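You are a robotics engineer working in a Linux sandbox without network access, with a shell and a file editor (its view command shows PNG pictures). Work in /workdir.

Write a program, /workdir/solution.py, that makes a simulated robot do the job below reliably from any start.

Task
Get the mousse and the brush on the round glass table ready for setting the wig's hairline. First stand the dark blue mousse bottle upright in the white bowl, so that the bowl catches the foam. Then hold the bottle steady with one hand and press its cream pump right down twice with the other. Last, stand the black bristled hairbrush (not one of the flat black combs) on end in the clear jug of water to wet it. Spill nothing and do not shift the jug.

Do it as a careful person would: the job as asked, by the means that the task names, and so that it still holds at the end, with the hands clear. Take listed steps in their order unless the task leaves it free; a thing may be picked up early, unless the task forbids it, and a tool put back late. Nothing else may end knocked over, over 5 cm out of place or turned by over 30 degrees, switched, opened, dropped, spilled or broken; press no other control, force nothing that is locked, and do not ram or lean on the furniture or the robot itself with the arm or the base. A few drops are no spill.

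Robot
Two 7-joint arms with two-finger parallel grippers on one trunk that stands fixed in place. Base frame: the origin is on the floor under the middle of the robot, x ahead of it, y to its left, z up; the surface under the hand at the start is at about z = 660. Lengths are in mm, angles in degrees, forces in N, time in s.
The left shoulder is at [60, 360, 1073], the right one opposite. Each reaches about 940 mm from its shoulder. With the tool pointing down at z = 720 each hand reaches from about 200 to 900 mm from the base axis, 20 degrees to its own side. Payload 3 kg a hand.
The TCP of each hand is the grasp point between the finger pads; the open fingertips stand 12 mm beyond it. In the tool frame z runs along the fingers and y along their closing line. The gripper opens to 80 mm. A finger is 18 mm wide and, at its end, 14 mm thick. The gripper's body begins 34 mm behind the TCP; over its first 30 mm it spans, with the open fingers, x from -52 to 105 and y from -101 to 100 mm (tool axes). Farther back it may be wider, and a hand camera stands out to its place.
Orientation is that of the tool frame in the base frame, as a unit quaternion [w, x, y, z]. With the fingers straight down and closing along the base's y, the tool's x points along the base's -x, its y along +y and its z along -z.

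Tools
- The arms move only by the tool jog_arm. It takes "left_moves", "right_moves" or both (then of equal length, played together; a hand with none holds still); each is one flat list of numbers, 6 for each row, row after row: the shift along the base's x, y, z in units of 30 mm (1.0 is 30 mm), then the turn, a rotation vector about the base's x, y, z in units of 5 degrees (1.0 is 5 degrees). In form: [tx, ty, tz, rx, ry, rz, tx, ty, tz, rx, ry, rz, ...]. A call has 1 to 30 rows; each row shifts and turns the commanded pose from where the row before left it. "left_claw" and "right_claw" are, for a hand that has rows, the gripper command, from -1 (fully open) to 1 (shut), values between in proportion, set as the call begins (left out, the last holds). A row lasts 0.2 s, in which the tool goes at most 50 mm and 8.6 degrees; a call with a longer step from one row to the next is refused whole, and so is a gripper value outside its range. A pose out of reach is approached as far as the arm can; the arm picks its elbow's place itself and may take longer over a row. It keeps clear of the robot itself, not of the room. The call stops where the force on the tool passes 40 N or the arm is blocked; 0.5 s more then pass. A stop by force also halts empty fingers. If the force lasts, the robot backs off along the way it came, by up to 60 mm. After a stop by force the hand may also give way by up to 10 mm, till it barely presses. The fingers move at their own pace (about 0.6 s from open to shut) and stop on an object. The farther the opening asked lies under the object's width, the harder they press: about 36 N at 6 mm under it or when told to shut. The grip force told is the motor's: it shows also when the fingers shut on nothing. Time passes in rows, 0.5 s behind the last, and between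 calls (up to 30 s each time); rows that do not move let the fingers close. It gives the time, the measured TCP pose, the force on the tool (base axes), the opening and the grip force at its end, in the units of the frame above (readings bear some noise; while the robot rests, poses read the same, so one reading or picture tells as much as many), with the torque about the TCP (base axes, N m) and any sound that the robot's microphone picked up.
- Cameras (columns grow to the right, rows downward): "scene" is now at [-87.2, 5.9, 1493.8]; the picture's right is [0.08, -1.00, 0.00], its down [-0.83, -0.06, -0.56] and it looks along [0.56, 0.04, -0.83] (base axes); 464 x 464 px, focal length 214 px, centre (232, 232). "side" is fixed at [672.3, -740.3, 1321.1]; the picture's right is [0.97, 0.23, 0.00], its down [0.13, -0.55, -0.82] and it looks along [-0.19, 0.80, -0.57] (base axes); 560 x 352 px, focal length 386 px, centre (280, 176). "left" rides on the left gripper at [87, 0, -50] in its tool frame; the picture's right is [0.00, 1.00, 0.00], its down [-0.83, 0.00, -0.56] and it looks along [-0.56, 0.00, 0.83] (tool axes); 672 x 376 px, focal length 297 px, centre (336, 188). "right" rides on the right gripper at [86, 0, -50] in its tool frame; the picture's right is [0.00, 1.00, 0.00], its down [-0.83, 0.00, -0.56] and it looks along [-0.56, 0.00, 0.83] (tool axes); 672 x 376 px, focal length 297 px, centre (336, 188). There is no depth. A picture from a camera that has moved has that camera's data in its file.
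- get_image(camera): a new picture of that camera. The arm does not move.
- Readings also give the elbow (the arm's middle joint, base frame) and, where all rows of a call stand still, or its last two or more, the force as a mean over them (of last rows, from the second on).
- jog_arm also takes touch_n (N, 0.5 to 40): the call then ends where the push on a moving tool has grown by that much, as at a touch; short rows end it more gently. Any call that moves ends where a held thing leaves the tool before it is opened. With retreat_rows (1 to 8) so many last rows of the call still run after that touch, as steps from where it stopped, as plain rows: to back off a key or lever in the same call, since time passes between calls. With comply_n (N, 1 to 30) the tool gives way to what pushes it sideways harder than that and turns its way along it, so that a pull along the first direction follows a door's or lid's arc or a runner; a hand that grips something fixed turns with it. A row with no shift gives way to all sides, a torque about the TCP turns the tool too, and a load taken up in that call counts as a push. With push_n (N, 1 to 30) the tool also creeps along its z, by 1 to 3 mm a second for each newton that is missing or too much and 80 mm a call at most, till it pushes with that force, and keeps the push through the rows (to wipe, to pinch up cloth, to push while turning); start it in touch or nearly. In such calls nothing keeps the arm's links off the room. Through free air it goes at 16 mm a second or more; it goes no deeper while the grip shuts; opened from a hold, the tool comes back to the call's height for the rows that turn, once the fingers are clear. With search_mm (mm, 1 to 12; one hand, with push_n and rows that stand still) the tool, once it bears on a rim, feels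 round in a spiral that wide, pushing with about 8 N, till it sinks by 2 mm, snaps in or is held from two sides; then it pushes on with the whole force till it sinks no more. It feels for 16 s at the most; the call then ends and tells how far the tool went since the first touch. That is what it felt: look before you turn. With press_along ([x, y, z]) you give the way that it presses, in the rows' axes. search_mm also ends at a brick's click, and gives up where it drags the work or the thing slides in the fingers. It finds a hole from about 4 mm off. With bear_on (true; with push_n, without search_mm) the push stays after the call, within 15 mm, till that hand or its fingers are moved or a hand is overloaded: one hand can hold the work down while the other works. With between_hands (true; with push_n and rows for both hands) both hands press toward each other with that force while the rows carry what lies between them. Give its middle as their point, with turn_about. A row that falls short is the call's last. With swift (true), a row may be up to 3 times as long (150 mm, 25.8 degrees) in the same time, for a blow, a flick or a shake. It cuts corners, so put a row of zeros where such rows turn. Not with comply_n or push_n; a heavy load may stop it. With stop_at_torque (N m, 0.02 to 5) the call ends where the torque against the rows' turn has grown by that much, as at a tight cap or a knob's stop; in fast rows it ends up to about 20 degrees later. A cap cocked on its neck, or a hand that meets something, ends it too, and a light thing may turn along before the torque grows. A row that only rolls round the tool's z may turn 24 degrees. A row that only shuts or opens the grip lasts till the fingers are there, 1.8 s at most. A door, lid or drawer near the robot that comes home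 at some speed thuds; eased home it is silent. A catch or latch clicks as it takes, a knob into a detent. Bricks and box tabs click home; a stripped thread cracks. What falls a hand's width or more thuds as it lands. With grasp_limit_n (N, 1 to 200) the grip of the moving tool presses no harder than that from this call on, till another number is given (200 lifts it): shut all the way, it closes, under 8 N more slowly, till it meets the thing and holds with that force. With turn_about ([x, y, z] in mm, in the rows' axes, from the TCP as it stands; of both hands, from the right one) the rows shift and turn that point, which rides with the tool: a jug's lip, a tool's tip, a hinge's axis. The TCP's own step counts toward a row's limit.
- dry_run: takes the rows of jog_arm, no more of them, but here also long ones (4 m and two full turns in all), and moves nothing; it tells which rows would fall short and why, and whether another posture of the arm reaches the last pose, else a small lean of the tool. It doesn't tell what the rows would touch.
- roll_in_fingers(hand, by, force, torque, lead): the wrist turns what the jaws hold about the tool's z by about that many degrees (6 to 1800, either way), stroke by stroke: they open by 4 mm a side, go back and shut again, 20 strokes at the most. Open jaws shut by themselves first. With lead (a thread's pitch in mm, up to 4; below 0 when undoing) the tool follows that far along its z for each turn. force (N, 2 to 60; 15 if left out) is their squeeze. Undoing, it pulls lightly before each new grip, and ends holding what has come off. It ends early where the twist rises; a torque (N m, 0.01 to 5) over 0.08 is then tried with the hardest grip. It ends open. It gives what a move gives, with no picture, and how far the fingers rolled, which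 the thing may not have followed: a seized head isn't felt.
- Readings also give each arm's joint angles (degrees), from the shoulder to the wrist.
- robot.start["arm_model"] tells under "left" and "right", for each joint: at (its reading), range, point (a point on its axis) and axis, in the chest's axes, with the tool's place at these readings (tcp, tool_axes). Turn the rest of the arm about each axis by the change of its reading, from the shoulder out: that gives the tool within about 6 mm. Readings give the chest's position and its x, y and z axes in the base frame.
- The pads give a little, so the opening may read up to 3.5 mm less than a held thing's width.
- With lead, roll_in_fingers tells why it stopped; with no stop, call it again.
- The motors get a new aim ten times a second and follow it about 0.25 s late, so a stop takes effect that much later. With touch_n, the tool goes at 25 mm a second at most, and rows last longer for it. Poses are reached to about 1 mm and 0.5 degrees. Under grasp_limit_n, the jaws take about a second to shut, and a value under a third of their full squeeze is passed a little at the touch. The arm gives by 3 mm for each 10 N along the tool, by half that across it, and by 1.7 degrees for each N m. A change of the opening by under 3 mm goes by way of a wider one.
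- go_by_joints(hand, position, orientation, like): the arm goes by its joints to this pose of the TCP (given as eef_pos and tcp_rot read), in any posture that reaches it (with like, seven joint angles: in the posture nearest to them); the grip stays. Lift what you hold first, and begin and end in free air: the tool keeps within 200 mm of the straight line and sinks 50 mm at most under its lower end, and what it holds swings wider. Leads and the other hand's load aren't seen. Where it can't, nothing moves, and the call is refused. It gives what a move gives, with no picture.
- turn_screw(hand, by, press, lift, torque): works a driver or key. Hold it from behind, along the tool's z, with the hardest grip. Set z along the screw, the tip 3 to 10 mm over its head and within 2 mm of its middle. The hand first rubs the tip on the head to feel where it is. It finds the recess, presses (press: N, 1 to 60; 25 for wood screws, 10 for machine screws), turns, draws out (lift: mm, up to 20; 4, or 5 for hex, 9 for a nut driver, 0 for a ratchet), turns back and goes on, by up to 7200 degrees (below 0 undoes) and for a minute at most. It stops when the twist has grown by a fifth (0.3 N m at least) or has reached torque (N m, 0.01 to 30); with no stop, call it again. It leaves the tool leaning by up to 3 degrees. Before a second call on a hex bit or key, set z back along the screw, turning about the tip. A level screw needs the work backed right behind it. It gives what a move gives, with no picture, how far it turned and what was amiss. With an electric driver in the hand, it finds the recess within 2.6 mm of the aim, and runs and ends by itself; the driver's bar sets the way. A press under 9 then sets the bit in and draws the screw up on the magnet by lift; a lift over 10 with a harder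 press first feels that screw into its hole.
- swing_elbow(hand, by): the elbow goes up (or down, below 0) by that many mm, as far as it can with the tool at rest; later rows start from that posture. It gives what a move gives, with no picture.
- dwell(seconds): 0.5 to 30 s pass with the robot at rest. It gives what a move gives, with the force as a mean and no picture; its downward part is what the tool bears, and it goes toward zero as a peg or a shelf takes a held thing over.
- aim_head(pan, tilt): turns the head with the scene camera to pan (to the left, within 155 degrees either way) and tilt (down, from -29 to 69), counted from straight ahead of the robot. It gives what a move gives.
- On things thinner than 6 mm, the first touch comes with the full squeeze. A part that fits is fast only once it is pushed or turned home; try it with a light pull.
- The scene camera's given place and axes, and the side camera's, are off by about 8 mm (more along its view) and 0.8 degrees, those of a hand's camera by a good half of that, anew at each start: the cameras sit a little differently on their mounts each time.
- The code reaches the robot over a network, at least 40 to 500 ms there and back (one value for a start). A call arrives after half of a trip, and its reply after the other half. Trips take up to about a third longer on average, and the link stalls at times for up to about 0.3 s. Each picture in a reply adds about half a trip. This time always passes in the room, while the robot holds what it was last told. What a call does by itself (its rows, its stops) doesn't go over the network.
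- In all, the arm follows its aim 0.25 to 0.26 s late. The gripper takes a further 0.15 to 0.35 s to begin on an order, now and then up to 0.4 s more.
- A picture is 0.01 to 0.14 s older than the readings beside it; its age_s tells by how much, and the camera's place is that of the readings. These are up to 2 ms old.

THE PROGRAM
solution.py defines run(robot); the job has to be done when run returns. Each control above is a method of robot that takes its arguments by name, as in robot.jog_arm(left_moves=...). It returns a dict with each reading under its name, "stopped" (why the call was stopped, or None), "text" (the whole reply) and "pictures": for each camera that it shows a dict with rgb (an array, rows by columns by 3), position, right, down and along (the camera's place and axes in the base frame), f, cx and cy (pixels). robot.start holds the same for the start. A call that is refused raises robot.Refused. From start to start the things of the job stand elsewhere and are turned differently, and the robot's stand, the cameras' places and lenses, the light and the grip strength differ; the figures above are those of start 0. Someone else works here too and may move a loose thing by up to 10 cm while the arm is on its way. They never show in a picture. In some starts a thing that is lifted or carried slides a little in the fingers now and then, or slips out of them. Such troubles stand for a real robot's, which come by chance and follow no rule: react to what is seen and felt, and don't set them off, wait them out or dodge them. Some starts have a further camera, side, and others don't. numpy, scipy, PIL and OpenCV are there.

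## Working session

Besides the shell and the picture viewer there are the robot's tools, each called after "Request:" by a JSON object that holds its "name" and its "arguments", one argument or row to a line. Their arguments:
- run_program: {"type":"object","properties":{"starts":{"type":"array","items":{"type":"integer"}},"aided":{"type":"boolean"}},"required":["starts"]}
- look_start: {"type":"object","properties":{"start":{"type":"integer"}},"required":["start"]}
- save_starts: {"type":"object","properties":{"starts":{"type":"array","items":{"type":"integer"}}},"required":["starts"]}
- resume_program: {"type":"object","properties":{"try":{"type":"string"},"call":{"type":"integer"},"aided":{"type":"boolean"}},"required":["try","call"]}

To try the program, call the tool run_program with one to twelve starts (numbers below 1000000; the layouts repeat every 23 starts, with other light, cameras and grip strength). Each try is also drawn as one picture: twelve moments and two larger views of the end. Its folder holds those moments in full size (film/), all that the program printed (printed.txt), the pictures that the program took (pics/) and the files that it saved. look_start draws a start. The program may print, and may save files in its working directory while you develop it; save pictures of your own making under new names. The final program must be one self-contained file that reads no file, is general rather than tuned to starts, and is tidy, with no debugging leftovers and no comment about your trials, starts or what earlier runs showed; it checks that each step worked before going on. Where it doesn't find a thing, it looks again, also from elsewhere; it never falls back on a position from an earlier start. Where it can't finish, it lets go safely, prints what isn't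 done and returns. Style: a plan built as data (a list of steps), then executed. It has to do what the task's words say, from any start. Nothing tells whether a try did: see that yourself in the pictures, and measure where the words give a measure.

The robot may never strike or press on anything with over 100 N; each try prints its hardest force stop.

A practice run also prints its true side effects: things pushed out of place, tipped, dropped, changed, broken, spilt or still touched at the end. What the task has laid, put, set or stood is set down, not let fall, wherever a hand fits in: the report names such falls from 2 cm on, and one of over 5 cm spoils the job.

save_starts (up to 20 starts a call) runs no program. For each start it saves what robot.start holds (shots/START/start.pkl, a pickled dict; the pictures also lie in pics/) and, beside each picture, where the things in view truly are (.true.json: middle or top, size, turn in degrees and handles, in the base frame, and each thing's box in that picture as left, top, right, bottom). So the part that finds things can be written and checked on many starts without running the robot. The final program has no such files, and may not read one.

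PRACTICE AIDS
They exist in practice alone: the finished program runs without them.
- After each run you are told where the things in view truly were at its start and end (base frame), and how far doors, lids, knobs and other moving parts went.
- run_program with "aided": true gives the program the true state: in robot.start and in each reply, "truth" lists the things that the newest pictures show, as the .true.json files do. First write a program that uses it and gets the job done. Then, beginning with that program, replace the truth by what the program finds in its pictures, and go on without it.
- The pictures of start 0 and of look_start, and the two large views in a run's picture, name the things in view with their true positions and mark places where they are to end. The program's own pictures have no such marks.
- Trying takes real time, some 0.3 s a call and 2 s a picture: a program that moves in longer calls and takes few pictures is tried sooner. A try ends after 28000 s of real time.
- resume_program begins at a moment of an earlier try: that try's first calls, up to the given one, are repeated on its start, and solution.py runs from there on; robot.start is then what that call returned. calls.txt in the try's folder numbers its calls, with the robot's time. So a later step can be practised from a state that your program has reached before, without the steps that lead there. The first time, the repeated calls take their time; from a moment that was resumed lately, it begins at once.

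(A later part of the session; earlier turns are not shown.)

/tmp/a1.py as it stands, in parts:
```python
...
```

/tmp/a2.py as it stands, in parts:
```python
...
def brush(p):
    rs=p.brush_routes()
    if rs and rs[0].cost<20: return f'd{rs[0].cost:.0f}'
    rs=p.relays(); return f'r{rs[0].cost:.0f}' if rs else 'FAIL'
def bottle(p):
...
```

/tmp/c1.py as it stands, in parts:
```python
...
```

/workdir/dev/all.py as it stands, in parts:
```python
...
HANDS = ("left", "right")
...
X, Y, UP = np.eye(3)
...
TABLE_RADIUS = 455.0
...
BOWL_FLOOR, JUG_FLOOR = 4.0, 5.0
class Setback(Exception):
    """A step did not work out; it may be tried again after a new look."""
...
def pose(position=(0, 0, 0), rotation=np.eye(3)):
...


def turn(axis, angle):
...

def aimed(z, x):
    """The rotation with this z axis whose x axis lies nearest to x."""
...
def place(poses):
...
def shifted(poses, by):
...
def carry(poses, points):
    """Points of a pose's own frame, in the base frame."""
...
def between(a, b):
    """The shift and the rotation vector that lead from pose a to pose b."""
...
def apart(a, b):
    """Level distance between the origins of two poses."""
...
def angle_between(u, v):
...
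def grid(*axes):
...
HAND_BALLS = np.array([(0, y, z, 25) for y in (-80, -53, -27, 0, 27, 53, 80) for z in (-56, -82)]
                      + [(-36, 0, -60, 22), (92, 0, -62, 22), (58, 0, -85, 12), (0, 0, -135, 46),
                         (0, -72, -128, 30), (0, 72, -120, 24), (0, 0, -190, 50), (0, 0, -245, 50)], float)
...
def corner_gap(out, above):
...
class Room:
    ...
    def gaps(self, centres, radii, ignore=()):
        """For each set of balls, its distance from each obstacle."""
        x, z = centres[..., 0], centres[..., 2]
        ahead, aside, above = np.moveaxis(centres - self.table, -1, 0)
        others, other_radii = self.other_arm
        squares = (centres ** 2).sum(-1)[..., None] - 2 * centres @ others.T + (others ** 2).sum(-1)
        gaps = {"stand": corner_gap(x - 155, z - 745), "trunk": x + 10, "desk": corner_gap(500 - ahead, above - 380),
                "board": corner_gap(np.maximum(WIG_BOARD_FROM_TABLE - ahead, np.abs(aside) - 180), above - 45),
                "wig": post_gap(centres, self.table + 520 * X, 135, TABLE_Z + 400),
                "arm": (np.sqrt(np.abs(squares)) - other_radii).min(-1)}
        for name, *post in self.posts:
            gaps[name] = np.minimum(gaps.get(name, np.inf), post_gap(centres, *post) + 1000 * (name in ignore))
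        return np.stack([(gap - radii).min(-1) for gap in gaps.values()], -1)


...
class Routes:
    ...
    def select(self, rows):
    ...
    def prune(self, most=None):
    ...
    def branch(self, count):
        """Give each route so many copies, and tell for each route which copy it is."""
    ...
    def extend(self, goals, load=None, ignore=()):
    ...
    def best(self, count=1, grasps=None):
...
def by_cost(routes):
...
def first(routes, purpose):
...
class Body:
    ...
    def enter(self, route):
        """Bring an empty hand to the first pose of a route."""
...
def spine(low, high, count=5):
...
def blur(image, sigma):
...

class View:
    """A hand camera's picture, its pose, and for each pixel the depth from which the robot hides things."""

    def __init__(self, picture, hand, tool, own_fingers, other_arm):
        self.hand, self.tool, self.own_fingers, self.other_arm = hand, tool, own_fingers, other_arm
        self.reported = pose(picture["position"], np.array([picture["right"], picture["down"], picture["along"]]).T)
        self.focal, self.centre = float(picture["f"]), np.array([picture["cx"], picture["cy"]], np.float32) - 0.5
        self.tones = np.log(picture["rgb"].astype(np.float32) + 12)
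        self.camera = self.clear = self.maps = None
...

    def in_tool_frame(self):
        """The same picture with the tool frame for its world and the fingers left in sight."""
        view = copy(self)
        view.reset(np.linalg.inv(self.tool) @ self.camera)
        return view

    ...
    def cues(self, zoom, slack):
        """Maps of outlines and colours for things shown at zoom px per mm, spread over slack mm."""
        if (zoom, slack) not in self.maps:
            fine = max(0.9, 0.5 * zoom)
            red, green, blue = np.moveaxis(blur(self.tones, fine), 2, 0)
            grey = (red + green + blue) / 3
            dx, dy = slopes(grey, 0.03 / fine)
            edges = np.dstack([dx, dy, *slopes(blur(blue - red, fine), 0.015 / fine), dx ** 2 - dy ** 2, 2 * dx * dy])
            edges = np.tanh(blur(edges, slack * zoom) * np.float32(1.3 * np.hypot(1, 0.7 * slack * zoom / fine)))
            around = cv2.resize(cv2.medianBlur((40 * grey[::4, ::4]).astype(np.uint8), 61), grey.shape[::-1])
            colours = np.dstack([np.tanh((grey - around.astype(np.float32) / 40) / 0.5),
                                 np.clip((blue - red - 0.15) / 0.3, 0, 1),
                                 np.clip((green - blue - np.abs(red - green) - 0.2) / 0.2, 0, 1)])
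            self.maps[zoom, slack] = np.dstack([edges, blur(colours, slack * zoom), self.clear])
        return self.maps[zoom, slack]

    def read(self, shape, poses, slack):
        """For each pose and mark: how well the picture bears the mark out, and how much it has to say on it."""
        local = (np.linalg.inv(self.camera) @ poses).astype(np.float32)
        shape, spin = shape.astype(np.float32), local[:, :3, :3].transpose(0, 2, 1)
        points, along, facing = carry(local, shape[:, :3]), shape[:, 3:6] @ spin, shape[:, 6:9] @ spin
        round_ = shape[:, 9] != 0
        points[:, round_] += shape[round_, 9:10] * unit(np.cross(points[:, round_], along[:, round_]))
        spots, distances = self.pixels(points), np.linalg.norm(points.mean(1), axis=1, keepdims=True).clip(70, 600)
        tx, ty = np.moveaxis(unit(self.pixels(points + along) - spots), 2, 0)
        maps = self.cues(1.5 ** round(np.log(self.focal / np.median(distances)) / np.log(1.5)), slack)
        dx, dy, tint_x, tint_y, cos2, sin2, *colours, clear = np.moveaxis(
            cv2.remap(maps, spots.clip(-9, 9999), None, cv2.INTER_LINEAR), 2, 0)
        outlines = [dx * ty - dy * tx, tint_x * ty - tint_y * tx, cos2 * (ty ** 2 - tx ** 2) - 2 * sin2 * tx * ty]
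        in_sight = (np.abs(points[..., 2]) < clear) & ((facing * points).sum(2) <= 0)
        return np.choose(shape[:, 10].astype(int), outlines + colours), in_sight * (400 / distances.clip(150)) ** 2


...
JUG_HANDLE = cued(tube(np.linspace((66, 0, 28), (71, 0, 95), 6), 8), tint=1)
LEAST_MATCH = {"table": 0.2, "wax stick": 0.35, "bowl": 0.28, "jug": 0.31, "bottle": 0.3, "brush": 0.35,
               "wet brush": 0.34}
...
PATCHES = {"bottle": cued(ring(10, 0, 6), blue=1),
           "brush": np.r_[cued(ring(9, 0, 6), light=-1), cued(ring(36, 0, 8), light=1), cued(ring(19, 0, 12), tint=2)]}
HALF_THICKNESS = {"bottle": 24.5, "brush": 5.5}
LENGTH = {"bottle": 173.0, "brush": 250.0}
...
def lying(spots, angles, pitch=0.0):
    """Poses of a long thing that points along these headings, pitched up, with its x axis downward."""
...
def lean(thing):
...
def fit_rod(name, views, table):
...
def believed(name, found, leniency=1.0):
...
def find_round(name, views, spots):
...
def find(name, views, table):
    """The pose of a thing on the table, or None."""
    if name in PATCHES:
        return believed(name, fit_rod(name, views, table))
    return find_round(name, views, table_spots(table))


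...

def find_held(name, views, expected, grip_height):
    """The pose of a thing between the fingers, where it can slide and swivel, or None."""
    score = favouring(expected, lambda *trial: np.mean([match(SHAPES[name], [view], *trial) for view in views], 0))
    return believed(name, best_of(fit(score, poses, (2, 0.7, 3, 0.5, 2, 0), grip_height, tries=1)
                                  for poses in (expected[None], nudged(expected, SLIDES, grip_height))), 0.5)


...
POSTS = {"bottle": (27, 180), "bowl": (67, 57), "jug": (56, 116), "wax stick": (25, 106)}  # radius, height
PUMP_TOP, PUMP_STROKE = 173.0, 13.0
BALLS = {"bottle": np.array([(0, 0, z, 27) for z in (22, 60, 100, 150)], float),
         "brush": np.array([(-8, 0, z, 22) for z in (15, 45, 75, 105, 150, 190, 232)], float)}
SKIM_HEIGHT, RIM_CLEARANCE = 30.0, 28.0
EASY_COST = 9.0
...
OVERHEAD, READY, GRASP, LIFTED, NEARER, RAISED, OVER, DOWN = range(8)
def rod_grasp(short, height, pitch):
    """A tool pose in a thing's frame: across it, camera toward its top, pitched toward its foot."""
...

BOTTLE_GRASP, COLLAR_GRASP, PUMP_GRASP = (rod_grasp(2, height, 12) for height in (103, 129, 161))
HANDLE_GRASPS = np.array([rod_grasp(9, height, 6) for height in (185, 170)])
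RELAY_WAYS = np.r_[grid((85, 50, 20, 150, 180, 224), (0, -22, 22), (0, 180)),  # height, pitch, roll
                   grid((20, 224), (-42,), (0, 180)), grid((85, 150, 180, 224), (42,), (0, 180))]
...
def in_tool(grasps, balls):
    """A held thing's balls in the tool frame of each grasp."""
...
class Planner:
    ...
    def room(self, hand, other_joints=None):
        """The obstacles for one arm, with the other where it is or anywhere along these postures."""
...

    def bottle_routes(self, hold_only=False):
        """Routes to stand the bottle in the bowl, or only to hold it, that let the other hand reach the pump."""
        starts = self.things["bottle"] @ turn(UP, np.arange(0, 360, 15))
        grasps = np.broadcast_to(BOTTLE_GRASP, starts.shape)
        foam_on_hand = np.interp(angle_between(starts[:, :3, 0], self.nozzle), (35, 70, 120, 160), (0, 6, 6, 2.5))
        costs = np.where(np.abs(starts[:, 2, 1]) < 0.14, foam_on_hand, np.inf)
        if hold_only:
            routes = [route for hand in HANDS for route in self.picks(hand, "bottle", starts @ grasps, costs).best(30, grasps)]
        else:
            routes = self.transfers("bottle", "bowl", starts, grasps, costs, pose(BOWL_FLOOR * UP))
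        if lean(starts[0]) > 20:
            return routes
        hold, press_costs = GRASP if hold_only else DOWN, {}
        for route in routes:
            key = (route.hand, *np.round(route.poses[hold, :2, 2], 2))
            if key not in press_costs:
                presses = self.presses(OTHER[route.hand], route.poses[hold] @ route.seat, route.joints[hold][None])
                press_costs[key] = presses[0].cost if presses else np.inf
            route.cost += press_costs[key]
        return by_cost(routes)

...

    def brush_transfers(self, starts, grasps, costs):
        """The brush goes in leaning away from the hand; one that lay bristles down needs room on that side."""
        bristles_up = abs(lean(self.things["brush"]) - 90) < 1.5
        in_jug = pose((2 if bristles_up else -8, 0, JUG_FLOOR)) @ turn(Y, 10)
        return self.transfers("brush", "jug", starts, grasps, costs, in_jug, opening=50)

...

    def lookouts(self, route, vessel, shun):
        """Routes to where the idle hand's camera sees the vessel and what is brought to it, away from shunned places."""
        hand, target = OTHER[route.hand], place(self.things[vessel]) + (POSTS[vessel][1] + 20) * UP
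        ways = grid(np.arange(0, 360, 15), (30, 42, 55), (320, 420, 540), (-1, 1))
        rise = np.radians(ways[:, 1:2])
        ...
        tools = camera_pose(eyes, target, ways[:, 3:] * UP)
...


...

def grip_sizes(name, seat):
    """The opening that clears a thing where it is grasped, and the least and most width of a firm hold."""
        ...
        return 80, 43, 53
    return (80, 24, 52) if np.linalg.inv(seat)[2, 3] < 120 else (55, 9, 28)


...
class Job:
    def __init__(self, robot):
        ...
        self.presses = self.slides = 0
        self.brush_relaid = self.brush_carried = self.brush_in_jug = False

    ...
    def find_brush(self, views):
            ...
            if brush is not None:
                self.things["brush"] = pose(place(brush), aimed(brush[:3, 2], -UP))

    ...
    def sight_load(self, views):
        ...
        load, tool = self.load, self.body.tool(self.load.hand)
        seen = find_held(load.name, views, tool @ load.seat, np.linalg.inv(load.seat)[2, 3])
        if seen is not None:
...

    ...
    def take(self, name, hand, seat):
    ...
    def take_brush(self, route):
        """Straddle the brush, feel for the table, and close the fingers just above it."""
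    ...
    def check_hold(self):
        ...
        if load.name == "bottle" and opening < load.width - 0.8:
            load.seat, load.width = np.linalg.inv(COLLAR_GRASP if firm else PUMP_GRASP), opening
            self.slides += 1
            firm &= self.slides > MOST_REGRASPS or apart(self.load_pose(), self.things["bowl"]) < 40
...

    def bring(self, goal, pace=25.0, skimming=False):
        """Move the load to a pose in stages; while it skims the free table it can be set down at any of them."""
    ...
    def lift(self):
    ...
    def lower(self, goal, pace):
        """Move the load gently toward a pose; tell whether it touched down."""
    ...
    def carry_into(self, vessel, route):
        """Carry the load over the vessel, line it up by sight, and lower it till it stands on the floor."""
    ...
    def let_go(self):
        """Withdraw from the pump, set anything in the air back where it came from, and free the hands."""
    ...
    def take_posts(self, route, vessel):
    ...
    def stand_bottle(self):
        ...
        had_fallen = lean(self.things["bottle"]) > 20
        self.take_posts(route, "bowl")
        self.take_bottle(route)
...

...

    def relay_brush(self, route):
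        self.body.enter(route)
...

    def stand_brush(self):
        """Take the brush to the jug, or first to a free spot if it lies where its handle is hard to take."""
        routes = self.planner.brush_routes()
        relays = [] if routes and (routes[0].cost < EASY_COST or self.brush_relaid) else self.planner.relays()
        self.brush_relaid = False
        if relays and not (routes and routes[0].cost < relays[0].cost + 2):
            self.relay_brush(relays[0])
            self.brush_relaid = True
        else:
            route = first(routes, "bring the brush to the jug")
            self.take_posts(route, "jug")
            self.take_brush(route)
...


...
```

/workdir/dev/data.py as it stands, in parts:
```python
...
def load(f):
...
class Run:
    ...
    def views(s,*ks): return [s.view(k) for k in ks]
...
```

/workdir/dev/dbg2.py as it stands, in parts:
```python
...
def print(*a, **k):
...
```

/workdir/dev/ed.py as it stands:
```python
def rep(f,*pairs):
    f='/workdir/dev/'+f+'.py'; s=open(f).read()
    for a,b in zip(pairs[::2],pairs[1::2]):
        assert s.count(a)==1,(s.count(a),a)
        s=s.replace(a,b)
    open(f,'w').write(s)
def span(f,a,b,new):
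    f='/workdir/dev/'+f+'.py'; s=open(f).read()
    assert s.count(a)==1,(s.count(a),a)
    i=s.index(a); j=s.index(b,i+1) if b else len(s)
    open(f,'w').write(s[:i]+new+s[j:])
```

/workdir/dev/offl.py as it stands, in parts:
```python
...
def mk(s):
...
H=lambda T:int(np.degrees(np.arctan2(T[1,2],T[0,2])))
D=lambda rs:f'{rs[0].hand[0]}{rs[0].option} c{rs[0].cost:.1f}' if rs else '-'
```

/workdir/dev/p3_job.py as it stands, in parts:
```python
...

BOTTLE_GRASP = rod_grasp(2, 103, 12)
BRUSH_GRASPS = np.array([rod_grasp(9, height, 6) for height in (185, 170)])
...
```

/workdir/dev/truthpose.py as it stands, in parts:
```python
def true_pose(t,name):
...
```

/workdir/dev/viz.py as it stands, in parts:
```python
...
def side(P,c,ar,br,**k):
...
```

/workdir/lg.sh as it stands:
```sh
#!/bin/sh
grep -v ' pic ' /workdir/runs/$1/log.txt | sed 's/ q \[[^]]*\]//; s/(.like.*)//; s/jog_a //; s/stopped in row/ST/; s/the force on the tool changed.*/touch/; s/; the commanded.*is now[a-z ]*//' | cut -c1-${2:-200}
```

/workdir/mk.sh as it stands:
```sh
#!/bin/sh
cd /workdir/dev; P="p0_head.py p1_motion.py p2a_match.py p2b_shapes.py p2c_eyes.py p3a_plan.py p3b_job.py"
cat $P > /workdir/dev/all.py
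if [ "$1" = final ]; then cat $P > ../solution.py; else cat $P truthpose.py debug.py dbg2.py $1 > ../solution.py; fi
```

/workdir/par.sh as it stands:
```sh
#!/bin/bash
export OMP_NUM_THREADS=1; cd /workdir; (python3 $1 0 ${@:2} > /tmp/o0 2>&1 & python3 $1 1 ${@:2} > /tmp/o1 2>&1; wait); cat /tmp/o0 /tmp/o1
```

```bash
cd /workdir/dev && cat > /tmp/e4.py <<'E'
exec(open('ed.py').read())
rep('p1_motion','''        squares = (centres ** 2).sum(-1)[..., None] - 2 * centres @ others.T + (others ** 2).sum(-1)
''','','''                "arm": (np.sqrt(np.abs(squares)) - other_radii).min(-1)}
''','''                "arm": np.min([KDTree(others[other_radii == radius]).query(centres, distance_upper_bound=200)[0]
                               - radius for radius in set(other_radii)], 0)}
''')
rep('p2a_match','''        """Maps of outlines and colours for things shown at zoom px per mm, spread over slack mm."""''',
'''        """Maps of outlines, colours and clear depth, as bytes, for things at zoom px per mm, spread over slack mm."""''',
'''            self.maps[zoom, slack] = np.dstack([edges, blur(colours, slack * zoom), self.clear])
''','''            maps = np.dstack([edges, blur(colours, slack * zoom), depth_code(self.clear)])
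            self.maps[zoom, slack] = np.round(127 * (maps + 1)).astype(np.uint8)
''','''            cv2.remap(maps, spots.clip(-9, 9999), None, cv2.INTER_LINEAR), 2, 0)''','''            cv2.remap(maps, spots.clip(-9, 9999), None, cv2.INTER_LINEAR) / np.float32(127) - 1, 2, 0)''',
'''(np.abs(points[..., 2]) < clear)''','''(depth_code(points[..., 2]) < clear)''',
'''class View:''','''def depth_code(depth):
    """Depths up to 2 m, brought into the range of the cues, -1 to 1."""
    return np.sqrt(np.abs(depth) / 500) - 1


class View:''')
E
python3 /tmp/e4.py; cd ..; ./mk.sh; ./par.sh /tmp/c1.py; python3 dev/scr.py 019; for s in 1 5 9 16 19; do echo == $s; ./lg.sh 019_start$s 100 | grep -A16 'TEST' | grep -v -E 'SEE|PRINT|go_by' | head -12; done
```

```text
bottle peak MB 7 kept 0 8.1s
r7 c15.1
look peak MB 26 kept 0 1.5s
l42 c5.5
relay peak MB 26 kept 0 16.2s
l13 c9.2
rss 113
views peak MB 61 kept 59 0.2s
standing peak MB 203 kept 161 44.0s
brush peak MB 30 kept 0 6.3s
wet peak MB 65 kept 21 3.2s
[9, 6, 7, 6, 6, 3, 9, 9, 6, 6, 6, 3] [dtype('uint8')]
rss 399
019_start1 | 
   51 r 101.8 [352.0, 175.1, 851.6] F [-0.8, -0.3, -2.1] op 48.7 25.5 -> TEST drop at 38
  ; 
   53 r 105.1 [353.0, 175.7, 852.3] F [1.4, 0.7, 3.5] op 0.0 19.4 -> Setback: the bottle is not firmly in the fingers
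  ; 70: bottle 0.31 e7 lean88; lookouts right opt 346 cost 21.8 2.3s; 76:again bottle 0.34 e6 lean88; 79:again bottle 0.48 e5 lean88; 82:again bottle 0.42 e8 lean88; 85:again bottle 0.31 e7 lean88; 121:held bottle 0.15 e5
019_start11 | 
   47 r 77.5 [461.5, -18.6, 848.7] F [-1.0, 0.4, -2.7] op 48.3 41.3 -> TEST drop at 90
  ; 
   49 r 80.2 [461.6, -18.5, 848.7] F [0.4, -0.4, 0.2] op 0.0 28.9 -> Setback: the bottle is not firmly in the fingers
  
019_start15 | 
019_start16 | 
   47 r 89.5 [384.2, 8.2, 847.4] F [0.2, 0.6, -3.4] op 48.2 22.1 -> TEST drop at 78
  ; 
   49 r 92.2 [384.2, 7.8, 848.2] F [-0.1, -0.5, 0.6] op 0.1 16.4 -> Setback: the bottle is not firmly in the fingers
  
019_start19 | 
   45 r 82.1 [401.3, 112.7, 849.8] F [0.1, 0.0, -2.4] op 48.6 39.1 -> TEST drop at 73
  ; 
   47 r 85.1 [401.5, 113.0, 849.8] F [-0.2, 0.8, 1.1] op 0.1 30.6 -> Setback: the bottle is not firmly in the fingers
  ; 64: bottle 0.34 e3 lean89; bottle_routes none 0.2s; 
   62 r 108.5 [469.5, -429.1, 1048.0] F [0.7, 0.0, -0.2] op 79.9 0.0 -> Setback: there is no clear way to bring the bottle to the bowl
  ; 77: bottle 0.35 e3 lean89; bottle_routes none 0.2s; 
   75 r 145.7 [470.0, -426.5, 1050.9] F [-0.9, -0.6, -0.5] op 79.9 0.1 -> Setback: there is no clear way to bring the bottle to the bowl
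  ; 90: bottle 0.34 e3 lean90; bottle_routes none 0.2s; 
   88 r 180.3 [467.6, -428.3, 1049.3] F [0.4, -0.2, 0.5] op 79.9 0.1 -> Setback: there is no clear way to bring the bottle to the bowl
  ; 
   94 r 206.1 [469.7, -427.0, 1049.2] F [-0.5, 0.4, -0.8] op 79.9 0.0 -> Not done: stand the mousse bottle in the bowl
  
019_start5 | 
   43 r 83.3 [455.3, 28.5, 849.1] F [-0.3, -0.4, -3.1] op 48.3 32.8 -> TEST drop at 55
  ; 
   45 r 86.5 [455.5, 28.5, 849.1] F [0.6, -0.5, -0.8] op 0.0 18.6 -> Setback: the bottle is not firmly in the fingers
  ; 62: bottle 0.33 e2 lean93; 62: bowl 0.19 NO e36; 71: bottle 0.35 e3 lean93; 71: bowl 0.16 NO e37; 
   69 r 142.4 [468.5, -428.1, 1049.5] F [0.6, -0.5, -0.8] op 79.7 0.0 -> Setback: the bowl cannot be seen
  ; 84: bottle 0.33 e3 lean93; 84: bowl 0.19 NO e36; 93: bottle 0.35 e2 lean93; 93: bowl 0.16 NO e38; 
   91 r 219.1 [468.3, -426.6, 1048.9] F [0.0, -0.5, 0.2] op 79.7 0.0 -> Setback: the bowl cannot be seen
  ; 106: bottle 0.33 e3 lean94; 106: bowl 0.19 NO e35; 115: bottle 0.35 e3 lean94; 115: bowl 0.16 NO e37; 
   113 r 296.1 [468.8, -427.4, 1049.3] F [0.5, 0.4, -0.4] op 79.7 0.1 -> Setback: the bowl cannot be seen
  ; 
   119 r 330.4 [468.8, -427.4, 1049.2] F [0.2, -0.1, 0.0] op 79.7 0.0 -> Not done: stand the mousse bottle in the bowl
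  
019_start7 | 
   41 l 92.2 [413.3, 75.5, 848.8] F [0.1, -0.2, -2.4] op 48.2 36.9 -> TEST drop at 89
  ; 
   43 l 95.7 [413.2, 75.7, 849.2] F [0.1, 0.0, 1.0] op 0.1 26.0 -> Setback: the bottle is not firmly in the fingers
  
019_start9 | 28:again bottle 0.26 e4; 
   43 r 78.4 [382.4, 41.3, 848.4] F [0.2, 0.5, -1.3] op 48.2 37.8 -> TEST drop at 72
  ; 
   45 r 81.2 [382.5, 41.3, 848.3] F [0.4, -0.4, 0.2] op 0.1 30.0 -> Setback: the bottle is not firmly in the fingers
  ; 62: bottle 0.37 e2 lean90; lookouts right opt 328 cost 21.0 1.3s; 68:again bottle 0.29 e3 lean90; 71:again bottle 0.51 e1 lean90; 74:again bottle 0.47 e2 lean90; 77:again bottle 0.36 e3 lean90; 84:held bottle 0.19 e3; 105:held bottle 0.19 e3
== 1
52 r 103.3 [352.3, 175.2, 851.8] F [1.4, -0.4, 0.7] op 53.3 0.3   
53 r 105.1 [353.0, 175.7, 852.3] F [1.4, 0.7, 3.5] op 0.0 19.4   
54 r 107.4 [353.4, 175.7, 852.4] F [-0.2, -0.1, -0.6] op 80.0 0.0   
55 r 109.3 [346.7, 107.8, 865.8] F [-1.4, -0.2, -0.3] op 80.0 0.1   
56 l 111.2 [487.7, 276.9, 991.5] F [-0.2, 0.4, 0.4] op 80.1 0.0   
57 r 113.6 [350.9, 108.0, 991.1] F [0.3, 0.2, 0.5] op 80.0 0.1   
59 l 117.3 [470.3, 490.5, 1047.3] F [0.5, -1.3, -0.4] op 80.1 0.1   
61 r 121.9 [469.2, -427.2, 1049.4] F [0.2, 0.1, -0.1] op 80.0 0.0   
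62 l 125.1 [433.1, 192.1, 1009.3] F [0.9, -1.2, -0.9] op 80.1 0.1   
62 r 125.1 [438.0, -122.8, 1005.1] F [-0.2, 0.0, -0.6] op 80.0 0.1   
65 l 129.1 [637.6, 255.4, 1014.0] F [0.6, 0.5, 0.4] op 80.1 0.1   
65 r 129.1 [639.7, -110.8, 1008.9] F [-0.1, -0.6, -0.2] op 80.0 0.0   
== 5
44 r 84.8 [455.5, 28.5, 849.1] F [-0.2, -0.7, 0.0] op 53.3 0.0   
45 r 86.5 [455.5, 28.5, 849.1] F [0.6, -0.5, -0.8] op 0.0 18.6   
46 r 88.0 [455.5, 28.5, 849.1] F [0.5, 0.4, 0.5] op 79.7 0.1   
47 r 89.7 [439.7, -37.9, 863.3] F [0.5, 0.8, -0.2] op 79.7 0.0   
48 l 90.9 [542.9, 93.0, 990.2] F [-0.4, 0.3, 0.7] op 80.2 0.0   
49 r 92.5 [440.7, -37.8, 990.2] F [-1.0, -0.5, -0.4] op 79.7 0.1   
51 r 96.5 [468.8, -427.0, 1049.8] F [0.3, 0.0, 0.7] op 79.7 0.0   
53 l 100.7 [469.9, 490.5, 1047.8] F [0.0, 0.0, 1.1] op 80.2 0.0   
54 l 103.2 [434.9, 190.5, 1005.5] F [0.3, -0.1, -0.5] op 80.2 0.0   
54 r 103.2 [433.4, -119.9, 1006.0] F [0.3, -0.4, 0.1] op 79.7 0.1   
57 l 105.7 [641.4, 256.9, 1009.8] F [-0.5, 1.7, 0.0] op 80.2 0.2   
57 r 105.7 [638.3, -109.8, 1007.9] F [-0.2, 0.7, 0.8] op 79.7 0.1   
== 9
44 r 79.9 [382.5, 41.2, 848.4] F [0.4, 0.1, 0.0] op 53.1 0.0   
45 r 81.2 [382.5, 41.3, 848.3] F [0.4, -0.4, 0.2] op 0.1 30.0   
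46 r 82.6 [382.5, 41.3, 848.4] F [0.6, 0.6, -0.7] op 79.7 0.1   
47 r 84.1 [409.0, -21.5, 862.9] F [-0.2, -0.3, 0.5] op 79.7 0.1   
48 l 85.5 [490.3, 177.9, 991.5] F [-0.3, 1.0, -0.4] op 80.3 0.0   
49 r 86.9 [407.9, -20.8, 990.7] F [-0.2, -0.1, -0.2] op 79.7 0.1   
51 l 90.7 [469.6, 490.3, 1047.6] F [0.4, -0.2, -0.2] op 80.3 0.1   
53 r 94.0 [468.8, -427.5, 1049.2] F [0.4, 0.4, -0.2] op 79.7 0.1   
54 l 96.9 [434.9, 191.7, 1005.5] F [-0.3, 0.8, -0.9] op 80.3 0.1   
54 r 96.9 [435.2, -120.8, 1004.3] F [-0.2, -0.6, 1.0] op 79.7 0.0   
57 l 98.8 [641.6, 258.3, 1010.9] F [0.1, 0.1, 0.3] op 80.3 0.1   
57 r 98.8 [641.3, -106.8, 1006.0] F [-0.1, 0.5, 0.3] op 79.7 0.1   
== 16
48 r 90.8 [384.2, 7.8, 848.3] F [-0.9, -0.4, -0.5] op 53.3 0.1   
49 r 92.2 [384.2, 7.8, 848.2] F [-0.1, -0.5, 0.6] op 0.1 16.4   
50 r 93.9 [384.2, 7.8, 848.2] F [0.5, -0.7, -0.3] op 79.6 0.0   
51 r 95.7 [329.2, 48.0, 861.3] F [0.2, 0.2, 0.2] op 79.6 0.1   
52 r 97.3 [327.9, 48.1, 988.7] F [-0.5, -0.6, -0.8] op 79.6 0.1   
54 l 101.4 [469.5, 490.2, 1048.0] F [0.1, -0.4, 0.2] op 79.9 0.2   
56 r 105.9 [468.6, -426.9, 1049.6] F [-0.2, 0.3, -0.3] op 79.6 0.1   
57 l 108.4 [432.8, 190.7, 1007.0] F [0.8, 0.3, -0.8] op 79.9 0.0   
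57 r 108.4 [434.1, -121.2, 1006.9] F [-0.2, 0.1, 0.2] op 79.6 0.1   
60 l 111.2 [642.0, 255.9, 1010.2] F [0.6, -0.8, 0.0] op 79.9 0.1   
60 r 111.2 [638.8, -110.1, 1008.3] F [0.1, 0.0, 0.2] op 79.6 0.1   
63 l 115.0 [468.4, 490.4, 1048.7] F [0.4, -0.4, 0.7] op 79.9 0.0   
== 19
46 r 83.7 [401.5, 113.1, 849.8] F [-1.0, 0.2, -0.6] op 53.2 0.0   
47 r 85.1 [401.5, 113.0, 849.8] F [-0.2, 0.8, 1.1] op 0.1 30.6   
48 r 86.6 [401.5, 113.0, 849.8] F [0.4, 0.7, 0.5] op 79.9 0.1   
49 r 88.4 [401.6, 45.4, 864.2] F [0.1, -0.1, -0.3] op 79.9 0.0   
50 l 89.8 [529.2, 202.2, 989.3] F [-0.6, 0.7, 0.2] op 79.7 0.1   
51 r 91.4 [401.3, 45.3, 991.9] F [1.2, -1.1, 0.5] op 79.9 0.0   
53 l 94.7 [470.1, 490.3, 1047.3] F [0.3, -0.9, -0.4] op 79.7 0.0   
55 r 98.5 [468.7, -427.2, 1049.4] F [-0.3, -0.1, 0.7] op 79.9 0.1   
56 l 101.5 [433.7, 190.4, 1005.5] F [0.1, -0.5, -0.3] op 79.7 0.3   
56 r 101.5 [434.6, -119.2, 1007.7] F [0.1, -1.0, -0.1] op 79.9 0.0   
59 l 104.6 [641.0, 254.2, 1011.0] F [0.3, 0.0, -0.1] op 79.7 0.1   
59 r 104.6 [638.5, -110.8, 1008.3] F [0.0, -0.5, -0.2] op 79.9 0.0   
```

```bash
cd /workdir && cat > /tmp/c2.py <<'E'
exec(open('/workdir/dev/offl.py').read())
for roll in (0,180):
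  for h in (22,45,70,95):
    o=[]
    for p in (-42,-25,-12,0,12,25,42):
        c=carry(rod_grasp(4,h,p)@turn(UP,roll),HAND_BALLS[:,:3]); r=np.hypot(c[:,0],c[:,1])
        g=np.minimum(corner_gap(r-24.5,np.abs(c[:,2]-68)-68),corner_gap(r-21,np.abs(c[:,2]-163)-10))-HAND_BALLS[:,3]
        o.append(f'{p}:{g.min():.0f}')
    print(roll,h,*o)
E
python3 /tmp/c2.py; cat > /tmp/b4.py <<'E'
exec(open('/workdir/dev/learn.py').read())
runs=[os.path.basename(r) for r in sorted(sum((glob.glob(f'/workdir/runs/{a}*') for a in sys.argv[2:]),[]))][int(sys.argv[1])::2]
ts=table_spots
for name in runs:
    R=Run(name); vs=R.views(*range(6)); t=vs[-1].truth; B=true_pose(t,'bottle')
    table_spots=lambda tab:(lambda sp:sp[np.linalg.norm(sp-place(B),axis=1)>170])(ts(tab))
    b=fit_rod('bottle',vs,true_pose(t,'table')); print(f'{b.score:.2f}/{lean(b.pose):.0f}',end=' ',flush=True)
E
./par.sh /tmp/b4.py 016 017 018_start2
```

```text
0 22 -42:1 -25:5 -12:9 0:10 12:-1 25:-25 42:-26
0 45 -42:-4 -25:1 -12:9 0:10 12:2 25:-22 42:-24
0 70 -42:-22 -25:-3 -12:9 0:10 12:3 25:-15 42:-15
0 95 -42:-22 -25:-3 -12:9 0:10 12:9 25:5 42:-4
180 22 -42:1 -25:5 -12:9 0:10 12:9 25:-3 42:-22
180 45 -42:-4 -25:5 -12:9 0:10 12:9 25:-3 42:-22
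180 70 -42:-4 -25:5 -12:9 0:10 12:9 25:-3 42:-21
180 95 -42:-7 -25:-7 -12:0 0:10 12:9 25:0 42:-19
0.17/71 0.16/96 0.18/72 0.16/55 0.17/24 0.19/72 0.15/68 0.17/88 0.20/109 0.15/103 
```

```bash
cd /workdir/dev && cat > /tmp/e5.py <<'E'
exec(open('ed.py').read())
rep('p2b_shapes','"bottle": 0.3, "brush"','"bottle": 0.25, "brush"')
span('p3a_plan','RELAY_WAYS = ','\n\ndef in_tool','''GRASP_SHORT = {"bottle": 4, "brush": 9}
RELAY_WAYS = {  # height, pitch and roll of the grasps for a lying thing, the best first
    "bottle": np.r_[grid((70, 45, 95, 22), (0,), (0, 180)), grid((45, 22), (-24,), (0, 180)), [(95, 20, 0)]],
    "brush": np.r_[grid((85, 50, 20, 150, 180, 224), (0, -22, 22), (0, 180)), grid((20, 224), (-42,), (0, 180)),
                   grid((85, 150, 180, 224), (42,), (0, 180))]}
''')
span('p3a_plan','    def bottle_routes','        hold, press_costs','''    def bottle_transfers(self, starts, costs):
        grasps = np.broadcast_to(BOTTLE_GRASP, starts.shape)
        return self.transfers("bottle", "bowl", starts, grasps, costs, pose(BOWL_FLOOR * UP))

    def bottle_routes(self, hold_only=False):
        """Routes to stand the bottle in the bowl, or only to hold it, that let the other hand reach the pump."""
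        starts = self.things["bottle"] @ turn(UP, np.arange(0, 360, 15))
        foam_on_hand = np.interp(angle_between(starts[:, :3, 0], self.nozzle), (35, 70, 120, 160), (0, 6, 6, 2.5))
        costs = np.where(np.abs(starts[:, 2, 1]) < 0.14, foam_on_hand, np.inf)
        if hold_only:
            picks = [self.picks(hand, "bottle", starts @ BOTTLE_GRASP, costs) for hand in HANDS]
            routes = [route for pick in picks for route in pick.best(30, np.broadcast_to(BOTTLE_GRASP, starts.shape))]
        elif lean(starts[0]) > 20:
            return self.bottle_transfers(starts, costs - foam_on_hand)
        else:
            routes = self.bottle_transfers(starts, costs)
''')
span('p3a_plan','    def brush_transfers','    def lookouts','''    def brush_transfers(self, starts, costs, grasps=HANDLE_GRASPS[0]):
        """The brush goes in leaning away from the hand; one that lay bristles down needs room on that side."""
        bristles_up = abs(lean(self.things["brush"]) - 90) < 1.5
        in_jug = pose((2 if bristles_up else -8, 0, JUG_FLOOR)) @ turn(Y, 10)
        return self.transfers("brush", "jug", starts, np.broadcast_to(grasps, starts.shape), costs, in_jug, opening=50)

    def brush_routes(self):
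        starts = np.broadcast_to(self.things["brush"], HANDLE_GRASPS.shape)
        return self.brush_transfers(starts, np.arange(len(starts)), HANDLE_GRASPS)

    def free_spots(self, name):
        """Poses in which a thing could lie well on the table and clear of the rest, and the effort to get there."""
        thing, table, balls, half = self.things[name], place(self.things["table"]), BALLS[name], LENGTH[name] / 2
        cells = grid(*[np.arange(-300, 301, 50)] * 2, (HALF_THICKNESS[name],), np.arange(0, 360, 30))
        spots = lying(table + cells[:, :3], cells[:, 3]) @ pose(-half * UP)
        outline, own = carry(spots, balls[:, :3]), carry(np.linalg.inv(thing), self.clutter)
        others = self.clutter[(np.abs(own[:, 1]) > 40) | (np.abs(own[:, 2] - half) > half + 20)]
        spots = spots[(self.room("left").gaps(outline, balls[:, 3], [name]).min(1) > 35)
                      & (np.linalg.norm(outline - table, axis=2).max(1) < TABLE_RADIUS - 70)
                      & (KDTree(others).query(outline)[0].min(1) > 50)]
        shift, spin = between(thing @ pose(80 * UP), spots @ pose(80 * UP))
        effort = np.linalg.norm(shift, axis=1) / 150 + np.linalg.norm(spin, axis=1) / 180
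        order = np.argsort(effort)[:300]
        return spots[order], effort[order]

    def relays(self, name):
        """Routes that lay a lying thing on a free spot from which it can be taken to its vessel."""
        (spots, effort), ways, relays = self.free_spots(name), RELAY_WAYS[name], []
        grasps = np.array([rod_grasp(GRASP_SHORT[name], *way[:2]) @ turn(UP, way[2]) for way in ways])
        costs, loads = np.abs(ways - ways[0]) @ (1 / 40, 1 / 15, 0), in_tool(grasps, BALLS[name]) - (0, 0, 0, 12)
        for hand, height in product(HANDS, (0, 120)):
            routes = self.picks(hand, name, self.things[name] @ grasps, costs + height / 20)
            routes.extend(routes.last)
            routes.extend(shifted(routes.last, height * UP), ignore=[name])
            routes.select(np.unique(routes.option, return_index=True)[1])
            routes.prune(4)
            choice, hover = routes.branch(len(spots)), (SKIM_HEIGHT + height) * UP
            routes.extra = routes.extra + effort[choice]
            routes.extend(shifted(spots[choice] @ grasps[routes.option], hover), loads[routes.option], [name])
            routes.extend(shifted(routes.last, -hover), ignore=[name])
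            relays += routes.best(200, grasps)
        relays = by_cost(relays)[:400]
        if not relays:
            return []
        transfers = self.bottle_transfers if name == "bottle" else self.brush_transfers
        onward = transfers(np.array([route.poses[DOWN] @ route.seat for route in relays]),
                           np.array([route.cost for route in relays]))
        return [replace(relays[route.option], cost=route.cost) for route in onward]

''')
rep('p2b_shapes','''    """The pose of a thing on the table, or None."""
    if name in PATCHES:
        return believed(name, fit_rod(name, views, table))
    return find_round(name, views, table_spots(table))
''','''    """The pose of a thing on the table, or None; one that does not stand has its x axis downward."""
    if name not in PATCHES:
        return find_round(name, views, table_spots(table))
    rod = believed(name, fit_rod(name, views, table))
    return rod if rod is None or lean(rod) < 20 else pose(place(rod), aimed(rod[:3, 2], -UP))
''')
rep('p3b_job','''                self.things["brush"] = pose(place(brush), aimed(brush[:3, 2], -UP))''','''                self.things["brush"] = brush''',
'self.brush_relaid = self.brush_carried','self.just_relaid = self.brush_carried')
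span('p3b_job','    # Steps\n','        self.take_posts(route, "bowl")','''    def relay(self, name, routes, take):
        """Move a lying thing to a free spot if that is clearly easier than these routes; tell whether it was moved."""
        easy = routes and (routes[0].cost < EASY_COST or self.just_relaid)
        relays = [] if easy else self.planner.relays(name)
        self.just_relaid = False
        if relays and not (routes and routes[0].cost < relays[0].cost + 2):
            take(relays[0])
            self.lift()
            raised, over, down = relays[0].poses[[RAISED, OVER, DOWN]] @ relays[0].seat
            for goal in (raised, over, shifted(down, SKIM_HEIGHT * UP)):
                self.bring(goal)
            if not self.lower(shifted(down, -12 * UP), 2.5):
                raise Setback(f"the table was not felt under the {name}")
            self.load.trail.clear()
            self.let_go()
            self.just_relaid = True
        return self.just_relaid

    # Steps

    def stand_bottle(self):
        routes, had_fallen = self.planner.bottle_routes(), lean(self.things["bottle"]) > 20
        if had_fallen and self.relay("bottle", routes, self.take_bottle):
            return
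        route = first(routes, "bring the bottle to the bowl")
''')
span('p3b_job','    def relay_brush','\n\nStep = ','''    def stand_brush(self):
        routes = self.planner.brush_routes()
        if self.relay("brush", routes, self.take_brush):
            return
        route = first(routes, "bring the brush to the jug")
        self.take_posts(route, "jug")
        self.take_brush(route)
        self.brush_carried = True
        self.carry_into("jug", route)
        self.let_go()
''')
rep('p3b_job','''            load.seat, load.width = np.linalg.inv(COLLAR_GRASP if firm else PUMP_GRASP), opening
''','''            load.seat = load.seat @ pose((grip_height(load.seat) - (COLLAR_AT if firm else PUMP_AT)) * UP)
            load.width = opening
''','''def grip_sizes(''','''def grip_height(seat):
    return np.linalg.inv(seat)[2, 3]


def grip_sizes(''','if np.linalg.inv(seat)[2, 3] < 120','if grip_height(seat) < 120','np.linalg.inv(load.seat)[2, 3])','grip_height(load.seat))')
rep('p3a_plan','BOTTLE_GRASP, COLLAR_GRASP, PUMP_GRASP = (rod_grasp(2, height, 12) for height in (103, 129, 161))','BOTTLE_GRASP = rod_grasp(2, 103, 12)',
'PUMP_TOP, PUMP_STROKE = 173.0, 13.0','COLLAR_AT, PUMP_AT, PUMP_TOP, PUMP_STROKE = 129.0, 161.0, 173.0, 13.0')
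rep('p2b_shapes','def find_held(name, views, expected, grip_height):','def find_held(name, views, expected, pivot):','(2, 0.7, 3, 0.5, 2, 0), grip_height,','(2, 0.7, 3, 0.5, 2, 0), pivot,','SLIDES, grip_height)','SLIDES, pivot)')
E
python3 /tmp/e5.py; cd ..; ./mk.sh; cat /tmp/a2.py; sed -i 's/p.relays()/p.relays("brush")/' /tmp/a1.py /tmp/a2.py /tmp/c1.py; cat > /tmp/a3.py <<'E'
exec(open('/workdir/dev/offl.py').read())
for s,tag,th in pickle.load(open(f'/tmp/F{sys.argv[1]}.pkl','rb')):
    p=mk(s); p.things=th; n='brush' if tag=='drop' else 'bottle'
    if n=='bottle': p.clutter=np.r_[p.clutter,carry(th['brush'],spine(0,250,20))]
    print(s,tag,place(th[n]),H(th[n]),{o:place(np.linalg.inv(th[n])@th[o])[1:].round().tolist() for o in POSTS if 0<apart(th[n],th[o])<260},D(p.relays(n)))
E
./par.sh /tmp/a3.py
```

```text
exec(open('/workdir/dev/offl.py').read())
rng=np.random.default_rng(int(sys.argv[1]))
def ok(p,n,T,m=0):
    pts=carry(T,BALLS[n][:,:3])
    return np.linalg.norm(pts[2,:2]-p.things['table'][:2,3])<430 and (pts[:,0]<p.things['table'][0,3]+330).all() and all((np.linalg.norm(pts[:,:2]-p.things[o][:2,3],axis=1)>r+BALLS[n][:,3]+m).all() for o,(r,_) in POSTS.items() if o!=n)
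def sample(p,n,f,m=0):
    for _ in range(300):
        T=f()
        if ok(p,n,T,m): return T
def brush(p):
    rs=p.brush_routes()
    if rs and rs[0].cost<20: return f'd{rs[0].cost:.0f}'
    rs=p.relays(); return f'r{rs[0].cost:.0f}' if rs else 'FAIL'
def bottle(p):
    rs=p.bottle_routes(); return f'{rs[0].cost:.0f}' if rs else 'FAIL'
rh=lambda:heading(rng.uniform(0,360)); F=[]
for s in range(int(sys.argv[1]),23,2):
    p=mk(s); B,T0=p.things['bottle'],p.things['brush']; o=f'{s}:'
    def case(tag,n,T):
        global o
        p.things[n]=T; r=(brush if n=='brush' else bottle)(p); o+=f' {tag} {r}'
        if r=='FAIL': F.append((s,tag,dict(p.things)))
    r0=p.bottle_routes()[0]
    case('moved','bottle',sample(p,'bottle',lambda:shifted(B,rng.uniform(40,100)*rh()),20))
    case('lying','bottle',sample(p,'bottle',lambda:lying(place(r0.poses[RAISED])*(1,1,0)+684.5*UP+rng.uniform(0,120)*rh(),rng.uniform(0,360))@pose(-70*UP)))
    h=rng.uniform(0,360); case('lean','bottle',lying(place(p.things['bowl'])-22*heading(h)+22*UP,h,42))
    p.things['bottle']=shifted(p.things['bowl'],4*UP)
    case('| moved','brush',sample(p,'brush',lambda:nudged(shifted(T0,rng.uniform(40,100)*rh()),np.array([[0,0,0,rng.uniform(-20,20),0,0]]),120)[0],10))
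    case('drop','brush',sample(p,'brush',lambda:lying(place(p.things['jug'])+5.5*UP+rng.uniform(60,150)*rh(),rng.uniform(0,360))))
    print(o,flush=True); pickle.dump(F,open(f'/tmp/F{sys.argv[1]}.pkl','wb'))
6 lying [315.8  74.6 684.5] -24 {'bowl': [65.0, -61.0]} l0 c15.3
8 lying [516.9 130.6 684.5] -165 {'bowl': [85.0, 196.0]} l1 c15.4
10 lying [437.9 199.1 684.5] -40 {'bowl': [-57.0, -72.0], 'jug': [95.0, 93.0]} -
12 lying [531.3 -91.3 684.5] 3 {'bowl': [-34.0, -108.0], 'wax stick': [-48.0, 193.0]} r5 c14.3
20 lying [448.5 -14.4 684.5] 165 {'bowl': [-178.0, 134.0]} l0 c14.5
7 lying [555.7  12.3 684.5] 152 {'bowl': [64.0, 226.0], 'jug': [-98.0, -57.0]} l0 c18.2
17 lying [587.9 154.7 684.5] -170 {'bowl': [51.0, 241.0], 'jug': [-50.0, -203.0]} l1 c14.7
17 drop [876.6 332.5 665.5] -95 {'jug': [-86.0, 105.0]} -
19 lying [548.2   1.8 684.5] 140 {'jug': [-144.0, 51.0], 'wax stick': [-15.0, -220.0]} -
```

```bash
cd /workdir/dev && python3 - <<'E'
exec(open('ed.py').read())
rep('p3b_job','            take(relays[0])\n','            self.body.enter(relays[0])\n            take(relays[0])\n')
rep('scr','"bottle": 0.3,','"bottle": 0.25,')
E
cd ..; ./mk.sh
```

```text
(no output)
```

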